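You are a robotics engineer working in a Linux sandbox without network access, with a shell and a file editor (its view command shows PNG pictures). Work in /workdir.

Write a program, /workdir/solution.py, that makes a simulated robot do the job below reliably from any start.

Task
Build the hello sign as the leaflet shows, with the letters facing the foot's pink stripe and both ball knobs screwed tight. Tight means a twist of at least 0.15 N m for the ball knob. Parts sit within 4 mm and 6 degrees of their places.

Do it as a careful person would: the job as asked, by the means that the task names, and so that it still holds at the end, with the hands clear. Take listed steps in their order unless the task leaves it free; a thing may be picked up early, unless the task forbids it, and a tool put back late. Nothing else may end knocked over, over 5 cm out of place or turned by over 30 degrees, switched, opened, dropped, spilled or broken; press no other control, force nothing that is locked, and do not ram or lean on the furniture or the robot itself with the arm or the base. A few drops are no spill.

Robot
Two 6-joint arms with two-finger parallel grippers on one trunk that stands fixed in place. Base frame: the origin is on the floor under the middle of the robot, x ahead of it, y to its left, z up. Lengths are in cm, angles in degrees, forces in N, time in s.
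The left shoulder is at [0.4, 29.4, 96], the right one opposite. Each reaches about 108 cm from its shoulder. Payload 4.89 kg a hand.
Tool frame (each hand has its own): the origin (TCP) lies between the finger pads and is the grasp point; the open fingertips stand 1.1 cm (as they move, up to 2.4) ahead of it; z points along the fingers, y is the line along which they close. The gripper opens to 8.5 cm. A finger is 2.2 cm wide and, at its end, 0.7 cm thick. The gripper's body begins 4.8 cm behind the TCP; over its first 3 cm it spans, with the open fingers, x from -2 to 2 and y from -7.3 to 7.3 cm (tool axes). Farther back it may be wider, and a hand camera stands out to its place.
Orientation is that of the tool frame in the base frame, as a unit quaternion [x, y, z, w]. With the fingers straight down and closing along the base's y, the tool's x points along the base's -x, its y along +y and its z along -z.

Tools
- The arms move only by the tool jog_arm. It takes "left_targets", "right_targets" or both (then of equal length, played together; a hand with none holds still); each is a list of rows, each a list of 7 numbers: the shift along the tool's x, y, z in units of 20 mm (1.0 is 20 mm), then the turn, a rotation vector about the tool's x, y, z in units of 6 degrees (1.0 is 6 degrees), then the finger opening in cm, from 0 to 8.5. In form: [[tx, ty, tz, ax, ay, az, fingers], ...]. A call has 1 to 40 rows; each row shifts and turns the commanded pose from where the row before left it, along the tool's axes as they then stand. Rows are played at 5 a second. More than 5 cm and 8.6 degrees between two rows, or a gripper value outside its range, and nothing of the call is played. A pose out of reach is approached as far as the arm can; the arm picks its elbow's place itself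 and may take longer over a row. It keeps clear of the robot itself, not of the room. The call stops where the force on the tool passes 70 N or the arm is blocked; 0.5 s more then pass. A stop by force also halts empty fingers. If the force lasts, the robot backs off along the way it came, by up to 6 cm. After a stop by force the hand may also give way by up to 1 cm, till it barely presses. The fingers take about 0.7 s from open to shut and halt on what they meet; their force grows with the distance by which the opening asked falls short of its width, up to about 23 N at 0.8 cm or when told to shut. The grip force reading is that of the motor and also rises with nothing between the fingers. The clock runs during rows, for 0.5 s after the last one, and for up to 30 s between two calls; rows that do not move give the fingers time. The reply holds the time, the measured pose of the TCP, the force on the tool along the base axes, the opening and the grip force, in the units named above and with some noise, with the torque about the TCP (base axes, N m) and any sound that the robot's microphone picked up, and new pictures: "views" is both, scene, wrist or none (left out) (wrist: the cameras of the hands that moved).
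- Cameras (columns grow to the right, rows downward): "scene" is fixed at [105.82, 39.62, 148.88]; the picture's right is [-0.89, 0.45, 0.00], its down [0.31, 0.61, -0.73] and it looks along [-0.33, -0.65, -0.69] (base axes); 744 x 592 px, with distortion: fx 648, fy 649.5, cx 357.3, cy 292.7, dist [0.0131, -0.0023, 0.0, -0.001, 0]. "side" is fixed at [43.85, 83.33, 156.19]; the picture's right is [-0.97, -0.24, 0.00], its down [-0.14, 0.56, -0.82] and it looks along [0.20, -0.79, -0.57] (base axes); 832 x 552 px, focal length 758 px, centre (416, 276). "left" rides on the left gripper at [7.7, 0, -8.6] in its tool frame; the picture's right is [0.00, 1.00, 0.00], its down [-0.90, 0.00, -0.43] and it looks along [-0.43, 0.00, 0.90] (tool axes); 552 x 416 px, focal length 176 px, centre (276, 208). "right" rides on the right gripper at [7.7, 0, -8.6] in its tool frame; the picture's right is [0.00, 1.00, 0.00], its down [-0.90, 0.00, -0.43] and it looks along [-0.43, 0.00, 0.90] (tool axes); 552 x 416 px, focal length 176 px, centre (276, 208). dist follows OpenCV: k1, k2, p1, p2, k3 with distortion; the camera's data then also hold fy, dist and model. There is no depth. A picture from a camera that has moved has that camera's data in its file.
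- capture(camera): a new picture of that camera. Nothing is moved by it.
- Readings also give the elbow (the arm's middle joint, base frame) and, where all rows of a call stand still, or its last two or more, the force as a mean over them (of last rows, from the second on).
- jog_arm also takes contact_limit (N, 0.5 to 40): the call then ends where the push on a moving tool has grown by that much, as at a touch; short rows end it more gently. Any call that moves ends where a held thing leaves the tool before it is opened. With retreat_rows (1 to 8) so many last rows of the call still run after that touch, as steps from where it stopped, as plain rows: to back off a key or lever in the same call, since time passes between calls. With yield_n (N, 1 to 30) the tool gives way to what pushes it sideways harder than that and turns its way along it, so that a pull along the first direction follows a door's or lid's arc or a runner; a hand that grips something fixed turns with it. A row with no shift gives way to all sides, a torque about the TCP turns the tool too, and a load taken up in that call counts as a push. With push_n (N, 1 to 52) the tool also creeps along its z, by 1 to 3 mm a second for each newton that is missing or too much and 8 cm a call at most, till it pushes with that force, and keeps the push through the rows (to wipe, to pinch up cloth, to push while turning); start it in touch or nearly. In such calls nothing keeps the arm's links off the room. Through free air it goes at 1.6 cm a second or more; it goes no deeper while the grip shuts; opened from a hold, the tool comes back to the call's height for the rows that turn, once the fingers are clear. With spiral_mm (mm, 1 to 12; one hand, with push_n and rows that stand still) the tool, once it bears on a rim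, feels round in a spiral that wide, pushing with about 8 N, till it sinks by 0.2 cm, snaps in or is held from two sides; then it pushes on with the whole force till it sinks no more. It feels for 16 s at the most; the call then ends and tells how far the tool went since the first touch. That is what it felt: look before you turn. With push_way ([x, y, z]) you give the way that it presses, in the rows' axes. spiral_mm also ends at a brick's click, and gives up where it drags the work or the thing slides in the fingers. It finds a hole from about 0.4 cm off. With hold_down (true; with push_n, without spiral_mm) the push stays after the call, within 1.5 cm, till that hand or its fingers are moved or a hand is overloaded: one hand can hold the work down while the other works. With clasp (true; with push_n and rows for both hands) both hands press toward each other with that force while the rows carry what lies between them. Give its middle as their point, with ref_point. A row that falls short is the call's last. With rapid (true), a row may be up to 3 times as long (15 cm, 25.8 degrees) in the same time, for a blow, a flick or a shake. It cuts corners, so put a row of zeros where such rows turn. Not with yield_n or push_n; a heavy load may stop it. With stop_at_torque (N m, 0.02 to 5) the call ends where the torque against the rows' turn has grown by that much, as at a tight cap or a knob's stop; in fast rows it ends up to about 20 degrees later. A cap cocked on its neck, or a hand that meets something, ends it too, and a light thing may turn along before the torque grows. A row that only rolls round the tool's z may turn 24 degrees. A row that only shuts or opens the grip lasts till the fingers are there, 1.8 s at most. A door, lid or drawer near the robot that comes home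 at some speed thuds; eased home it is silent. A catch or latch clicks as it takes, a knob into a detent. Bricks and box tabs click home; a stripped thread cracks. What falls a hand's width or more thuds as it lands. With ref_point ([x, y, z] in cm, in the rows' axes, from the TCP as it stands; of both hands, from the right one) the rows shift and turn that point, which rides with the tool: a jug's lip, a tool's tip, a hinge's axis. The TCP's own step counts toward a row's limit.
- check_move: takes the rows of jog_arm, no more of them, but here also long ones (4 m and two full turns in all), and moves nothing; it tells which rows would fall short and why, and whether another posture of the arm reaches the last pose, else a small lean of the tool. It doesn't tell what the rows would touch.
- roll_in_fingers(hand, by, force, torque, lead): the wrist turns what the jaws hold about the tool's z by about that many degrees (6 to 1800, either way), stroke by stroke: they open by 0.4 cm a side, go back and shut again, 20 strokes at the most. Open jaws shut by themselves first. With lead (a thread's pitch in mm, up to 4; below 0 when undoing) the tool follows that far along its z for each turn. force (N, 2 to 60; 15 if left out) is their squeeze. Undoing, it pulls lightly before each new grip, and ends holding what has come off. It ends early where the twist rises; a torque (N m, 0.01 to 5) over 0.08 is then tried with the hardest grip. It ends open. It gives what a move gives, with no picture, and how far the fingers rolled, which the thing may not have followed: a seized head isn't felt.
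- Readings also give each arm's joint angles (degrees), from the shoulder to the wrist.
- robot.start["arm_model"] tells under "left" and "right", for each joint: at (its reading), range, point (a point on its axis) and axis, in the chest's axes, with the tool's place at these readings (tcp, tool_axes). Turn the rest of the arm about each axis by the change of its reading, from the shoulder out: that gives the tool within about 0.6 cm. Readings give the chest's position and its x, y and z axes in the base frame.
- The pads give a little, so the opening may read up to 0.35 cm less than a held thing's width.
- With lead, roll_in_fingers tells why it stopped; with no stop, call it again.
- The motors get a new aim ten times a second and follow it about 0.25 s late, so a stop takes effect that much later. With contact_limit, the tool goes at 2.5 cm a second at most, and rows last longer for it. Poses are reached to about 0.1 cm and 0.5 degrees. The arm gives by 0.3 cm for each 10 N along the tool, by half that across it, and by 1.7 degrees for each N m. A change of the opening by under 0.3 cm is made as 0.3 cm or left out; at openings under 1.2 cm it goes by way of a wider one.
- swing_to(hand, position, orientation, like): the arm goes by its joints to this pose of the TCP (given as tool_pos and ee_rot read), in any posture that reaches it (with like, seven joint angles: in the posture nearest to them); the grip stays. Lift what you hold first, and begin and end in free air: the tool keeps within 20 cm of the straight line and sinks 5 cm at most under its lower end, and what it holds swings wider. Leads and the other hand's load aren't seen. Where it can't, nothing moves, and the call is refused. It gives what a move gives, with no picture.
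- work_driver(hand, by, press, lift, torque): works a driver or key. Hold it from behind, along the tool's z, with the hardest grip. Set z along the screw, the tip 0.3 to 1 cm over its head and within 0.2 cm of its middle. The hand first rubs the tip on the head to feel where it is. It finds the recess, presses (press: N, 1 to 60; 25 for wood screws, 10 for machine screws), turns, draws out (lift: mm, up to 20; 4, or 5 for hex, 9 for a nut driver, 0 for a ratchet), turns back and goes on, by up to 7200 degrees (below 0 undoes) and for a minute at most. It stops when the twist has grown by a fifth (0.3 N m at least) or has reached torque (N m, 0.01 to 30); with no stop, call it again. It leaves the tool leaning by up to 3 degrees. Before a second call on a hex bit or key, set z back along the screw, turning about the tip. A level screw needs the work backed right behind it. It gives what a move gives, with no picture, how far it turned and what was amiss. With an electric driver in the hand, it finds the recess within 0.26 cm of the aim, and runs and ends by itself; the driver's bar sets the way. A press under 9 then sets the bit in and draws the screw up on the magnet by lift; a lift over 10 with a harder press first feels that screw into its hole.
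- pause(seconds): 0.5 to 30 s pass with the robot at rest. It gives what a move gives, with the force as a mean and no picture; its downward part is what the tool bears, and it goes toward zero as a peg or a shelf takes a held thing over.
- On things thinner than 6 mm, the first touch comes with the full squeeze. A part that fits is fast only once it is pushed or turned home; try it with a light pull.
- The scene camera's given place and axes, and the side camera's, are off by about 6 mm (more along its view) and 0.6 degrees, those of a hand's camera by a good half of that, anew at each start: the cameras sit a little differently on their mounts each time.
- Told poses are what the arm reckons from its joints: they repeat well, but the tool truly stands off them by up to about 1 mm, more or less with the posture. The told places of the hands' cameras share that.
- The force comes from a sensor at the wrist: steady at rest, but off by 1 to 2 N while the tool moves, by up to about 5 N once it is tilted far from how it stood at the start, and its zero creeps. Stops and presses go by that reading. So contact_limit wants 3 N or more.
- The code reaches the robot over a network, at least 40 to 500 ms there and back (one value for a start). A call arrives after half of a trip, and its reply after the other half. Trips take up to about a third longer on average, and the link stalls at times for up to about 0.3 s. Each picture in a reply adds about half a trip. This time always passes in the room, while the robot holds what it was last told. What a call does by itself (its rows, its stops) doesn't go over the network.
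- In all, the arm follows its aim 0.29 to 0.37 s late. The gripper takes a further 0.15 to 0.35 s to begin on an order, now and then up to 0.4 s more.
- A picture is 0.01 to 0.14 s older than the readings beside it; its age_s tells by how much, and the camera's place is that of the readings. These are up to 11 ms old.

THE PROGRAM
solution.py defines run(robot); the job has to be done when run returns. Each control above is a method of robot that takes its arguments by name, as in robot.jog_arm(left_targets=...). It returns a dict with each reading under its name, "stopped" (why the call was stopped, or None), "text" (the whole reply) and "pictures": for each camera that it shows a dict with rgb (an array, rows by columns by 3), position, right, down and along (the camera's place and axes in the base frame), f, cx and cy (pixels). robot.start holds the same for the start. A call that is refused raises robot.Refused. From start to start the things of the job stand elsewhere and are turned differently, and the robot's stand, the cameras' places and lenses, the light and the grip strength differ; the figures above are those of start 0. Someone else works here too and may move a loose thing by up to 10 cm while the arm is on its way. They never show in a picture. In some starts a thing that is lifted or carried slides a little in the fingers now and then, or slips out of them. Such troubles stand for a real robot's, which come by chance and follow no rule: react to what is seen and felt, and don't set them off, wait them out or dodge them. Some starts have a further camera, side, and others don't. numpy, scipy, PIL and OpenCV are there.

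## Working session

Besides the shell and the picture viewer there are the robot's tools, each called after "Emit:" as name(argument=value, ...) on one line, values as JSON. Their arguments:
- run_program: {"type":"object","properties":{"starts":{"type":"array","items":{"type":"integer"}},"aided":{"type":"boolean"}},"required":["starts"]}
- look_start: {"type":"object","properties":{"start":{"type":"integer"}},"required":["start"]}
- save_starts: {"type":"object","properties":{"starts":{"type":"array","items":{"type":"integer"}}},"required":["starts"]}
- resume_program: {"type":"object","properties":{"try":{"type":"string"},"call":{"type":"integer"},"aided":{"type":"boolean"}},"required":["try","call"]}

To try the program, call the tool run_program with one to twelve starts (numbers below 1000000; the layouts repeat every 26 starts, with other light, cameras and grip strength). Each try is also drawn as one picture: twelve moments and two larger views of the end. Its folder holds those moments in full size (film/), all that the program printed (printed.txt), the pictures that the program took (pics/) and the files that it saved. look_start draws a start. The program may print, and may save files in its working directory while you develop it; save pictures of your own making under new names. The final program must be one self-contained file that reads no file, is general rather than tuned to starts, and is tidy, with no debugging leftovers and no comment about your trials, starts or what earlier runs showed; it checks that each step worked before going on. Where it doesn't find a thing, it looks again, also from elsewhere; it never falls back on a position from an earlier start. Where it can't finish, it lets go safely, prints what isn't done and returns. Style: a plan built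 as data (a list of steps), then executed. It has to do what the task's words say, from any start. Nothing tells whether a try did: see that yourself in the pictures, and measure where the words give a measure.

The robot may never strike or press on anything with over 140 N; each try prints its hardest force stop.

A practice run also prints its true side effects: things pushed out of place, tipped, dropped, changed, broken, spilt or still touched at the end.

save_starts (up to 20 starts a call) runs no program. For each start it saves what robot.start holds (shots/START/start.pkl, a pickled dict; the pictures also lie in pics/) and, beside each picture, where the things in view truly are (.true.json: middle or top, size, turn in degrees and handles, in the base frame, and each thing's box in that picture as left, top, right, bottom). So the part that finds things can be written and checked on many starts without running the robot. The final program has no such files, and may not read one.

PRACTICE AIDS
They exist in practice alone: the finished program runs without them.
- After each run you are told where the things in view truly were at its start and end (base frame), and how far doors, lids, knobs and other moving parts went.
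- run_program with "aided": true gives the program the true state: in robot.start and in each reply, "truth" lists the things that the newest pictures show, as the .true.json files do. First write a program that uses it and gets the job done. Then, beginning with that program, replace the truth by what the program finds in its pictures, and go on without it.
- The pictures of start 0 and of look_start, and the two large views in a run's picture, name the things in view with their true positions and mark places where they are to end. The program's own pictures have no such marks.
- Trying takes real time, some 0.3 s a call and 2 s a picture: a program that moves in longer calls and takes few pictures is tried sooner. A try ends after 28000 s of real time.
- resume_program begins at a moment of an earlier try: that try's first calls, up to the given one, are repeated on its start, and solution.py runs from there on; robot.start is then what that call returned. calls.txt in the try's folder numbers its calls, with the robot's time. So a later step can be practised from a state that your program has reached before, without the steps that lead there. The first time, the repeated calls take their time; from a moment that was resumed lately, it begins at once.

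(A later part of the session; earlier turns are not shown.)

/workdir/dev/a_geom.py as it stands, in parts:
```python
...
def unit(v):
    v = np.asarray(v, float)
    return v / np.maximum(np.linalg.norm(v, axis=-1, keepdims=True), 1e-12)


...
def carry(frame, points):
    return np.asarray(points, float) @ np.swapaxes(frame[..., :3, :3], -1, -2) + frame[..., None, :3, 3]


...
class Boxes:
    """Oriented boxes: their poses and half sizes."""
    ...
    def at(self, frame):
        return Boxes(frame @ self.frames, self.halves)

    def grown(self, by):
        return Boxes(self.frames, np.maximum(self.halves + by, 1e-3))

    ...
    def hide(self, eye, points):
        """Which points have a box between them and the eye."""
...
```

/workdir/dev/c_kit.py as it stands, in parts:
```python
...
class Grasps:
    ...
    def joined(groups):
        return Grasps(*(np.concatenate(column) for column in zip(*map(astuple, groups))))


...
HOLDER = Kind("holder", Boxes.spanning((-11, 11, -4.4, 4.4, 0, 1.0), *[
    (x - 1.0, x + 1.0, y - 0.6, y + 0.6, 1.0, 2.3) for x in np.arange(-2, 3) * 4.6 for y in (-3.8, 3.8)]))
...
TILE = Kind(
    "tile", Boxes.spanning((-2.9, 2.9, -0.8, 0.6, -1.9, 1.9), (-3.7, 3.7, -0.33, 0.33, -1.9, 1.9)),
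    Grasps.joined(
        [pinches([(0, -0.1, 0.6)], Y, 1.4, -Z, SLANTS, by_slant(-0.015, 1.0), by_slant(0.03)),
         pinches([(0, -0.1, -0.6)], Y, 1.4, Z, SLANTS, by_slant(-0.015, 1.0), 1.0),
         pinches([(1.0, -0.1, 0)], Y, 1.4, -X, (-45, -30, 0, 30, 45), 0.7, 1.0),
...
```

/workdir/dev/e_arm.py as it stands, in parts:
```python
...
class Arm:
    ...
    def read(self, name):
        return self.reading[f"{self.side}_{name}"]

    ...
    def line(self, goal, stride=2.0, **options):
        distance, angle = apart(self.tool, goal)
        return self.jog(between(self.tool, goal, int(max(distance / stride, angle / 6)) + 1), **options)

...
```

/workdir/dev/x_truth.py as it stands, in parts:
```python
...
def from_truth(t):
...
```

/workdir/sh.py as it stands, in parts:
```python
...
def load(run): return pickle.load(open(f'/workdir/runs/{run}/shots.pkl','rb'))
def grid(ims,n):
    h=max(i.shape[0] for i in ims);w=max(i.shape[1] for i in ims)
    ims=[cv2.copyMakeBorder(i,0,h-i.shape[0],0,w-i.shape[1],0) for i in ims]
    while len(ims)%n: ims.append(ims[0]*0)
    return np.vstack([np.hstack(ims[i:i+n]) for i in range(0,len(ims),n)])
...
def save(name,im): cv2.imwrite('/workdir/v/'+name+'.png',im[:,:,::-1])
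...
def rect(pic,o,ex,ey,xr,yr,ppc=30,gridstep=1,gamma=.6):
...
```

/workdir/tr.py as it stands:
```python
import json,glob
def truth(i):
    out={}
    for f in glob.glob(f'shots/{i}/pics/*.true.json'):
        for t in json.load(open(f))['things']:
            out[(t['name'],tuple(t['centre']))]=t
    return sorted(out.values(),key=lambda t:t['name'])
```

View /workdir/v/a.png

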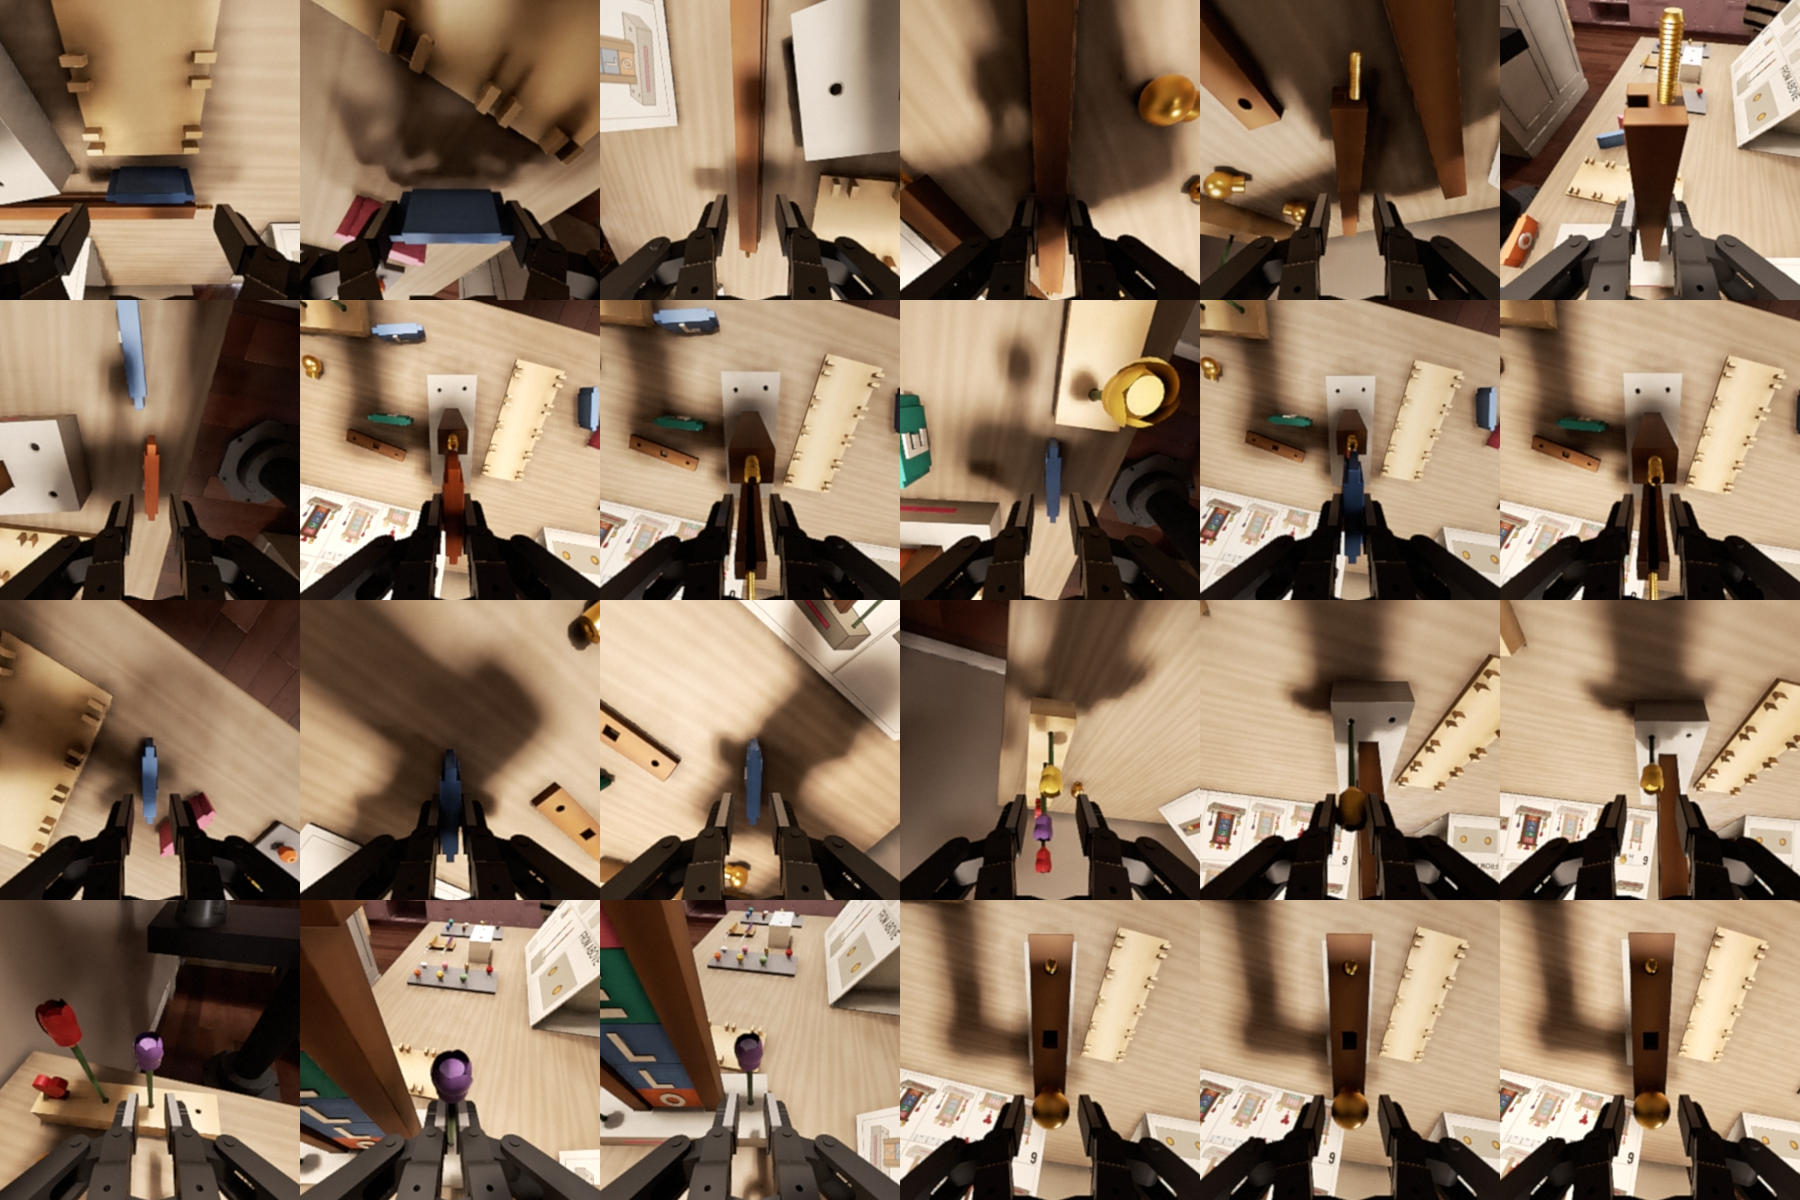

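```bash
cd /workdir && cat > t3.py <<'E'
import sh,glob,numpy as np,sys
exec(open('dev/a_geom.py').read()+open('dev/b_arm.py').read()+open('dev/c_kit.py').read()+open('dev/x_truth.py').read())
best={}
runs=[r.split('/')[1] for r in glob.glob('runs/*/shots.pkl')]
for r in runs:
    try: S=sh.load(r)
    except Exception as e: print(r,e);continue
    for s in S:
        if not isinstance(s,dict) or not s['r'].get('truth'):continue
        p=s['pic']
        for t in s['r']['truth']:
            k,P=from_truth(t)
            if k is None or (t['tilt']>3 and k is not TILE):continue
            d=p['position']-P[:3,3];dist=np.linalg.norm(d);c=-(d/dist)@P[:3,1]
            if k.name=='heart':c=abs(c)
            if k.name=='tulip':c=np.hypot(*(d/dist)[:2])
            z=-d@p['along'];u=-d@p['right']/z*p['f']+p['cx'];v=-d@p['down']/z*p['f']+p['cy']
            if z<0 or not(40<u<500 and 30<v<230):continue
            key=(k.name,str(t.get('colour',t.get('color',''))) if k.name in('tile','tulip') else '')
            best.setdefault(key,[]).append((c*c*p['f']/z,p,P,t))
print(best.keys(),best[list(best)[0]][0][3])
ims=[]
for key,L in best.items():
    L.sort(key=lambda x:-x[0])
    if key[0]=='tile':
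        for _,p,P,t in L[:12 if len([k for k in best if k[0]=='tile'])==1 else 3]: ims.append(sh.rect(p,P[:3,3]-.8*P[:3,1],P[:3,0],-P[:3,2],(-4,4),(-3,3),36))
    if key[0]=='heart':
        for _,p,P,t in L[:3]: ims.append(sh.rect(p,P[:3,3],P[:3,0],-P[:3,2],(-4,4),(-5.5,.5),36))
    if key[0]=='tulip':
        for _,p,P,t in L[:3]:
            e=unit(np.cross(Z,p['position']-P[:3,3]));ims.append(sh.rect(p,P[:3,3]+Z*t['size'][2],e,-Z,(-4,4),(-1,5),36))
    if key[0]=='foot':
        for _,p,P,t in L[:3]: ims.append(sh.rect(p,P[:3,3]-4*P[:3,1],P[:3,0],-P[:3,2],(-11,11),(-6,2),13))
sh.save('a',sh.grid(ims,6))
E
python3 t3.py
```

```text
dict_keys([('foot', ''), ('tile', ''), ('holder', ''), ('rail', ''), ('heart', ''), ('tulip', ''), ('post', ''), ('block', ''), ('knob', '')]) {'name': 'sign foot', 'centre': [81.0, -16.6, 76.0], 'size': [20.0, 8.0, 4.0], 'yaw': 12.0, 'tilt': 0, 'foot_top_z': [74.0, 78.0]}
```

View /workdir/v/a.png

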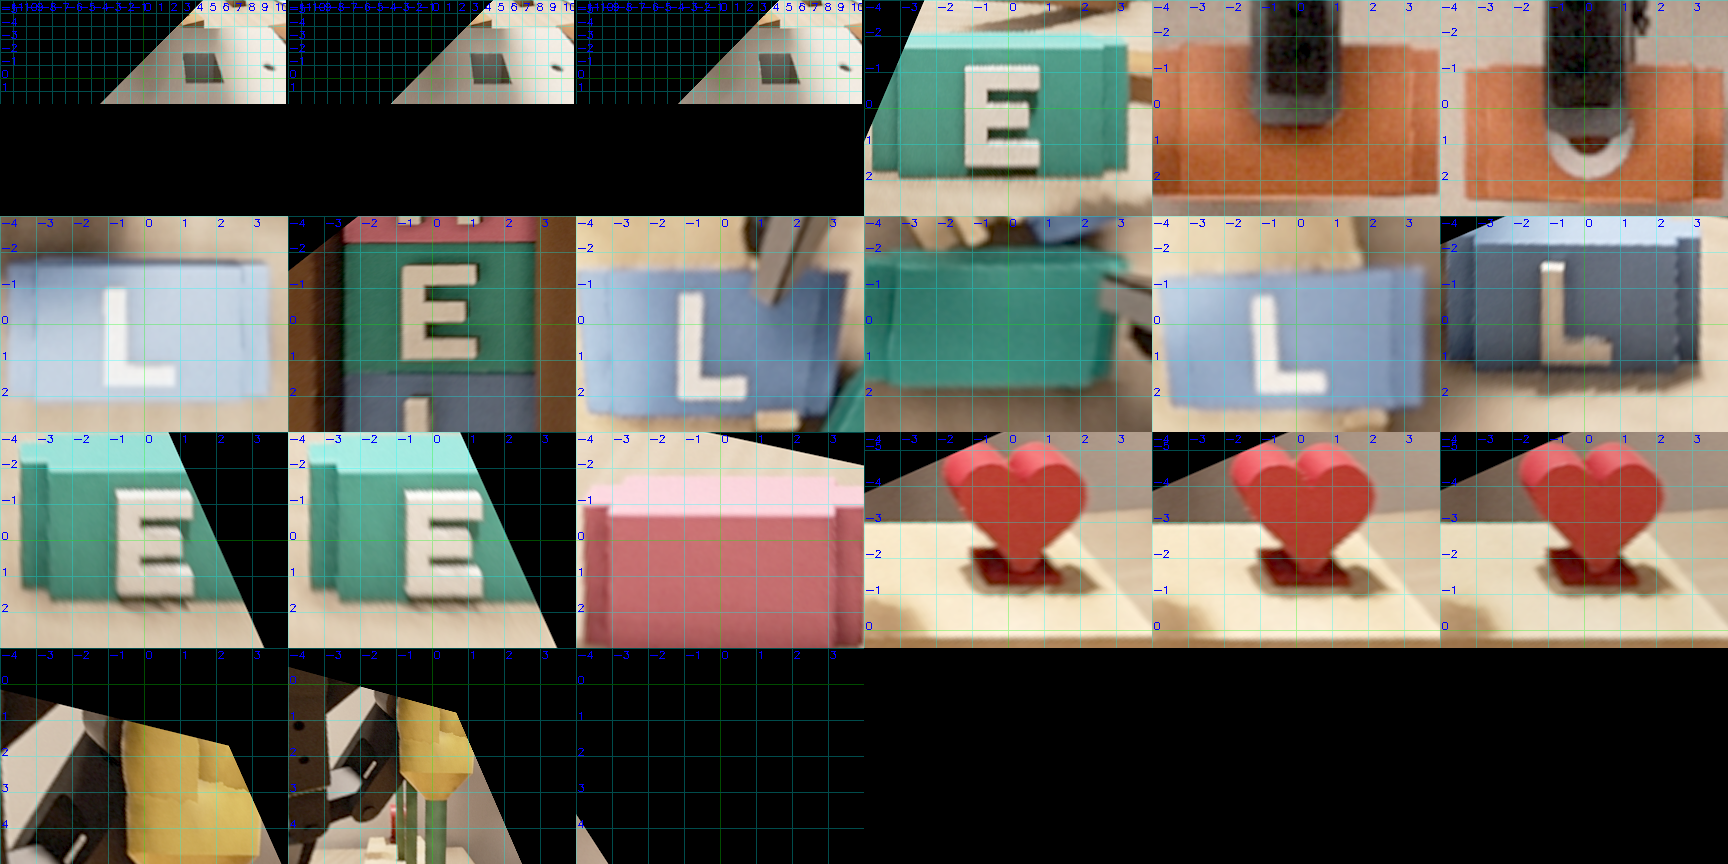

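```bash
cd /workdir && cat > t4.py <<'E'
import sh,glob,numpy as np,sys,json
exec(open('dev/a_geom.py').read()+open('dev/b_arm.py').read()+open('dev/c_kit.py').read()+open('dev/x_truth.py').read())
exec(open('t3p.py').read())
from tr import truth
rng=np.random.default_rng(0)
D=[]
for i in range(12):
    S=sh.load(f'010_start{26+i}');T={}
    for s in S:
        for t in s['r']['truth']:T[(t['name'],tuple(t['centre']))]=t
    T=[(t,)+from_truth(t) for t in T.values()];T=[x for x in T if x[1]]
    allb=Boxes.joined([k.boxes.at(P) for t,k,P in T])
    C=np.array([P[:3,3] for t,k,P in T if k.name in('foot','holder','post','rail')])
    for si,s in enumerate(S):
        p=s['pic'];im=p['rgb']
        def samp(Q):
            u,v=proj(p,Q);ok=(u>2)&(u<im.shape[1]-3)&(v>2)&(v<(230 if si else im.shape[0]-3))
            return im[v[ok].round().astype(int),u[ok].round().astype(int)]
        w=rng.dirichlet(np.ones(len(C))*.4,1500);Q=w@C;Q[:,2]=74;Q=Q[~allb.grown(.5).hide(p['position'],Q)]
        tb=samp(Q)
        if len(tb)<100:continue
        D.append((i,si,'table',tb))
        for j,(t,k,P) in enumerate(T):
            oth=Boxes.joined([k2.boxes.at(P2) for n,(t2,k2,P2) in enumerate(T) if n!=j and k2 is not HOLDER])
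            b=k.boxes.at(P);h=np.maximum(b.halves[0]-.7,.05);L=rng.uniform(-1,1,(60,3))*h
            if k.name in('foot','holder','block'):L[:,2]=b.halves[0,2]
            Q=carry(b.frames[0],L);Q=Q[~oth.grown(.4).hide(p['position'],Q)]
            D.append((i,si,k.name+(str(t['size'][2]) if k.name=='tulip' else ''),samp(Q)))
pickle.dump(D,open('v/cols.pkl','wb'))
E
cat > t3p.py <<'E'
def proj(pic,P):
    d=P-pic['position'];z=d@pic['along'];x=d@pic['right']/z;y=d@pic['down']/z
    k=pic.get('dist')
    if k is not None:
        r=x*x+y*y;s=1+r*(k[0]+r*(k[1]+r*k[4]));x,y=x*s+2*k[2]*x*y+k[3]*(r+2*x*x),y*s+k[2]*(r+2*y*y)+2*k[3]*x*y
    u=np.where(z>1,x*pic['f']+pic['cx']-.5,-9);v=y*pic.get('fy',pic['f'])+pic['cy']-.5
    return u.astype('f'),v.astype('f')
E
python3 t4.py && cat > t5.py <<'E'
import pickle,numpy as np,cv2,sh
D=pickle.load(open('v/cols.pkl','rb'))
tb=np.vstack([d[3] for d in D if d[2]=='table' and d[0]==1 and d[1]>0]).astype(float)
for lo in range(20,250,20):
    m=(tb[:,1]>=lo)&(tb[:,1]<lo+20)
    if m.sum()>10:print(lo,m.sum(),np.median(tb[m],0))
print([np.median(d[3],0) for d in D if d[2]=='table' and d[1] in(0,1)])
print(max(d[3].max(initial=0) for d in D))
E
python3 t5.py
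```

```text
20 300 [52. 36. 21.]
40 1126 [70. 51. 33.]
60 407 [88. 67. 47.]
80 278 [116.  90.  65.]
100 319 [139. 109.  81.]
120 362 [161. 130.  98.]
140 457 [181. 150. 115.]
160 832 [198. 171. 136.]
180 1175 [211. 187. 152.]
200 211 [227. 204. 168.]
[array([230., 200., 162.]), array([207., 184., 147.]), array([205., 175., 142.]), array([151., 119.,  89.]), array([196., 171., 138.]), array([213., 188., 151.]), array([243., 224., 190.]), array([121.,  94.,  72.]), array([212., 186., 145.]), array([214., 189., 150.]), array([181., 153., 115.]), array([194., 163., 126.]), array([165., 128.,  97.]), array([220., 185., 144.]), array([225.5, 197. , 159. ]), array([234., 192., 156.]), array([182.5, 149. , 117. ]), array([229., 199., 163.]), array([193. , 172.5, 139. ]), array([223., 204., 176.]), array([190.5, 165. , 132. ]), array([209., 181., 145.]), array([214., 187., 148.])]
255
```

```bash
cd /workdir && cat > t5.py <<'E'
import pickle,numpy as np,cv2,sh
D=pickle.load(open('v/cols.pkl','rb'))
g=lambda v:np.log((v+10.)/(295.-v))
def feat(c):
    l=g(c.astype(float));return np.c_[l[:,0]-l[:,1],l[:,1]-l[:,2],l[:,1]]
ref={(d[0],d[1]):np.median(feat(d[3]),0) for d in D if d[2]=='table'}
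print(np.array([ref[k] for k in ref if k[1] in(0,1)]).round(2).T)
names=sorted({d[2] for d in D});ims=[]
for n in names:
    im=np.full((330,330,3),255,np.uint8)
    for t in np.arange(-2,2.1,.5):
        c=int(165+t*80);col=(0,0,0) if t==0 else (215,215,215);cv2.line(im,(c,0),(c,330),col);cv2.line(im,(0,c),(330,c),col)
    for d in D:
        if d[2]==n and len(d[3]):
            f=feat(d[3])-ref[d[0],d[1]];u=(165+f[:,0]*80).astype(int).clip(0,329);v=(165-f[:,1]*80).astype(int).clip(0,329);im[v,u]=d[3]*.85
    cv2.putText(im,n,(5,15),0,.5,(0,0,0));ims.append(im)
sh.save('a',sh.up(sh.grid(ims,4),1.4))
E
python3 t5.py
```

```text
[[ 0.49  0.36  0.43  0.38  0.35  0.37  0.4   0.38  0.4   0.39  0.4   0.43
   0.48  0.54  0.48  0.7   0.42  0.52  0.3   0.33  0.36  0.42  0.41]
 [ 0.53  0.49  0.44  0.43  0.43  0.5   0.55  0.36  0.55  0.52  0.45  0.48
   0.43  0.56  0.53  0.48  0.41  0.5   0.43  0.41  0.42  0.49  0.52]
 [ 0.79  0.56  0.43 -0.31  0.38  0.62  1.19 -0.66  0.59  0.63  0.14  0.27
  -0.19  0.57  0.75  0.67  0.09  0.78  0.4   0.86  0.3   0.52  0.6 ]]
```

View /workdir/v/a.png

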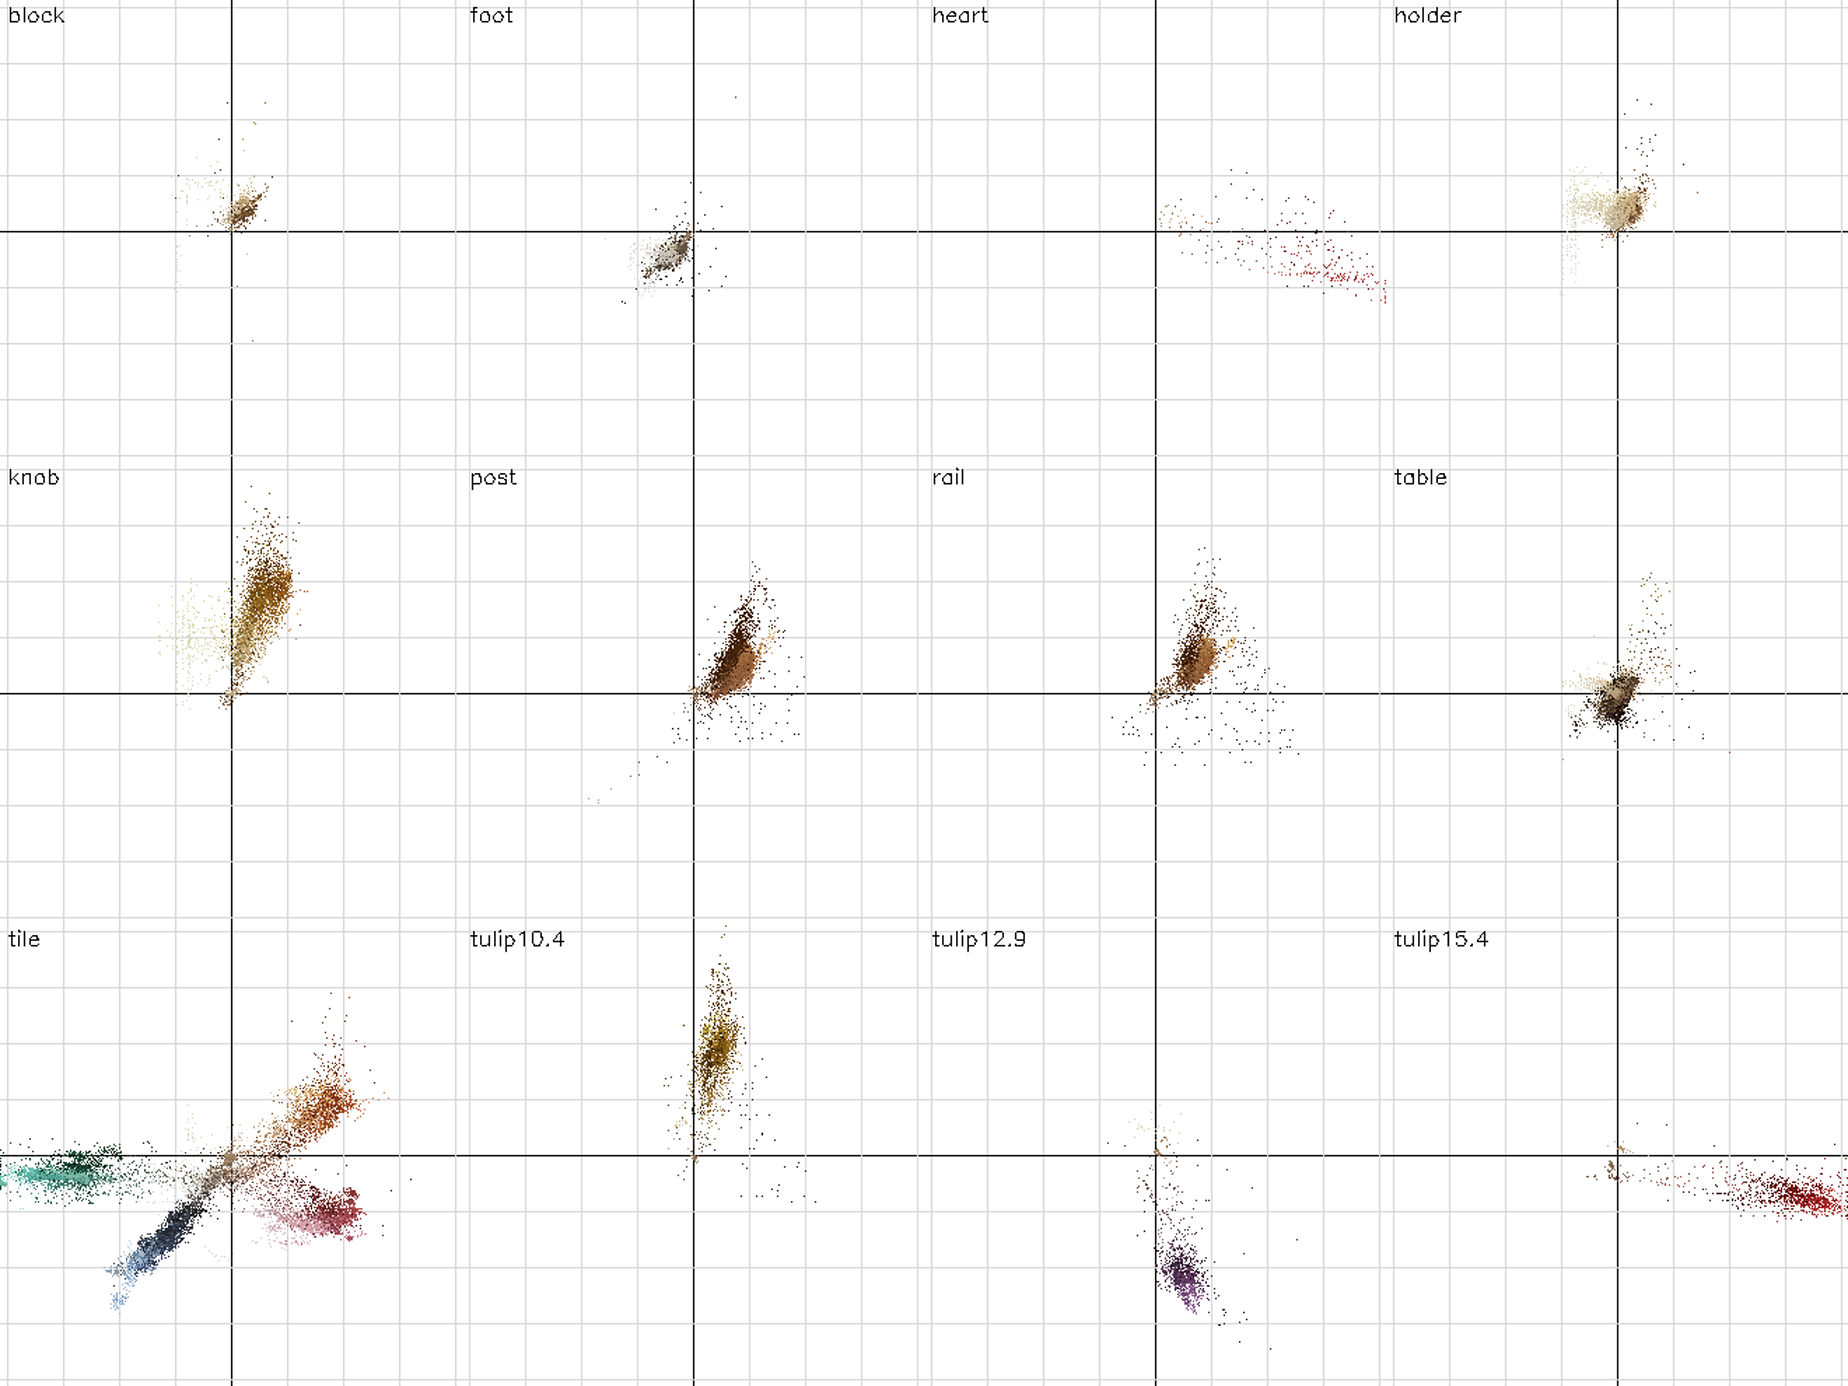

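```bash
cd /workdir && cat > t5.py <<'E'
import pickle,numpy as np,cv2,sh
np.set_printoptions(precision=2,suppress=True,linewidth=200)
D=pickle.load(open('v/cols.pkl','rb'))
g=lambda v:np.log((v+10.)/(295.-v))
def feat(c):
    l=g(c.astype(float));return np.c_[l[:,0]-l[:,1],l[:,1]-l[:,2],l[:,1]]
for i in range(12):
    R=np.array([np.median(feat(d[3]),0) for d in D if d[2]=='table' and d[0]==i])
    print(i,R[:,0],R[:,1],R[:,2].round(1))
F=np.vstack([feat(d[3])-np.median(feat(d[3]),0)*[1,1,0] for d in D if d[2]=='table'])
for lo in np.arange(-3,2,.4):
    m=(F[:,2]>lo)&(F[:,2]<lo+.4)
    if m.sum()>20:print(round(lo,1),m.sum(),np.median(F[m],0),(np.percentile(F[m],84,axis=0)-np.percentile(F[m],16,axis=0))/2)
E
python3 t5.py
```

```text
0 [0.49 0.36 0.34 0.3  0.31 0.39 0.31 0.4 ] [0.53 0.49 0.48 0.45 0.46 0.53 0.48 0.54] [0.8 0.6 0.8 0.6 0.7 0.9 0.8 0.7]
1 [0.43 0.38 0.37 0.37 0.35 0.4  0.38 0.36 0.35 0.43] [0.44 0.43 0.44 0.43 0.45 0.49 0.42 0.44 0.41 0.48] [ 0.4 -0.3 -0.1 -0.2  0.4  0.6 -0.7 -0.2 -1.3  0.1]
2 [0.35 0.37 0.31 0.37 0.37 0.37 0.33 0.37 0.34 0.38] [0.43 0.5  0.44 0.49 0.46 0.46 0.45 0.48 0.46 0.49] [ 0.4  0.6  0.4  0.3  0.2 -0.1  0.3  0.3  0.4  0.3]
3 [0.4  0.38 0.38 0.37 0.37 0.45 0.34 0.48 0.41 0.39] [0.55 0.36 0.5  0.46 0.4  0.49 0.4  0.57 0.37 0.31] [ 1.2 -0.7  1.1  0.2  0.9  1.1  0.7  1.  -1.  -1.5]
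4 [0.4  0.63 0.47 0.65 0.57 0.78] [0.55 0.63 0.54 0.65 0.61 0.76] [0.6 0.6 0.2 0.5 0.4 1. ]
5 [0.39 0.4  0.33 0.35 0.4  0.38 0.4 ] [0.52 0.45 0.4  0.43 0.44 0.45 0.47] [ 0.6  0.1  0.4  0.5 -0.1  0.6  0.6]
6 [0.43 0.48 0.44 0.43 0.42 0.41 0.44 0.42 0.43 0.46] [0.48 0.43 0.43 0.43 0.42 0.43 0.45 0.43 0.42 0.44] [ 0.3 -0.2  0.  -0.1 -0.6  0.1  0.4  0.  -0.7 -0. ]
7 [0.54 0.48 0.56 0.49 0.52 0.47 0.42] [0.56 0.53 0.59 0.53 0.54 0.52 0.51] [ 0.6  0.7  1.   0.7  0.1 -0.8  0.6]
8 [0.7  0.42 0.43 0.46 0.35 0.42 0.44 0.54 0.4  0.43] [0.48 0.41 0.41 0.42 0.37 0.43 0.41 0.5  0.36 0.43] [ 0.7  0.1  0.1  0.1  0.4  0.7 -0.1  0.9 -0.7  0.2]
9 [0.52 0.3  0.28 0.3  0.28 0.29 0.3  0.27 0.37 0.3 ] [0.5  0.43 0.41 0.42 0.41 0.41 0.44 0.41 0.45 0.43] [ 0.8  0.4  0.4  0.4  0.2  0.3  0.4  0.2 -0.5  0.3]
10 [0.33 0.36 0.25 0.31 0.34 0.36 0.31 0.28 0.34] [0.41 0.42 0.32 0.37 0.39 0.42 0.38 0.35 0.42] [0.9 0.3 0.6 0.9 0.9 1.  0.9 0.7 0.4]
11 [0.42 0.41 0.37 0.35 0.47 0.43 0.41 0.4  0.41] [0.49 0.52 0.49 0.47 0.55 0.53 0.52 0.51 0.53] [ 0.5  0.6  0.6  0.4 -0.6  0.3  0.7  0.1  0.5]
-3.0 140 [ 0.02 -0.12 -2.71] [0.07 0.08 0.12]
-2.6 297 [ 0.04 -0.03 -2.33] [0.05 0.09 0.13]
-2.2 858 [ 0.01  0.01 -1.92] [0.05 0.08 0.12]
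-1.8 2619 [-0.01 -0.02 -1.56] [0.04 0.06 0.13]
-1.4 3588 [-0.02 -0.05 -1.23] [0.05 0.05 0.14]
-1.0 2634 [-0.   -0.05 -0.78] [0.06 0.04 0.14]
-0.6 3194 [ 0.03 -0.03 -0.38] [0.04 0.04 0.13]
-0.2 5629 [0.03 0.01 0.03] [0.03 0.03 0.13]
0.2 15323 [-0.    0.01  0.45] [0.02 0.02 0.12]
0.6 14787 [-0.01  0.    0.75] [0.02 0.02 0.12]
1.0 3272 [0.   0.01 1.1 ] [0.03 0.03 0.12]
1.4 691 [-0.09  0.05  1.56] [0.11 0.05 0.11]
1.8 40 [-0.4   0.09  1.83] [0.09 0.02 0.04]
```

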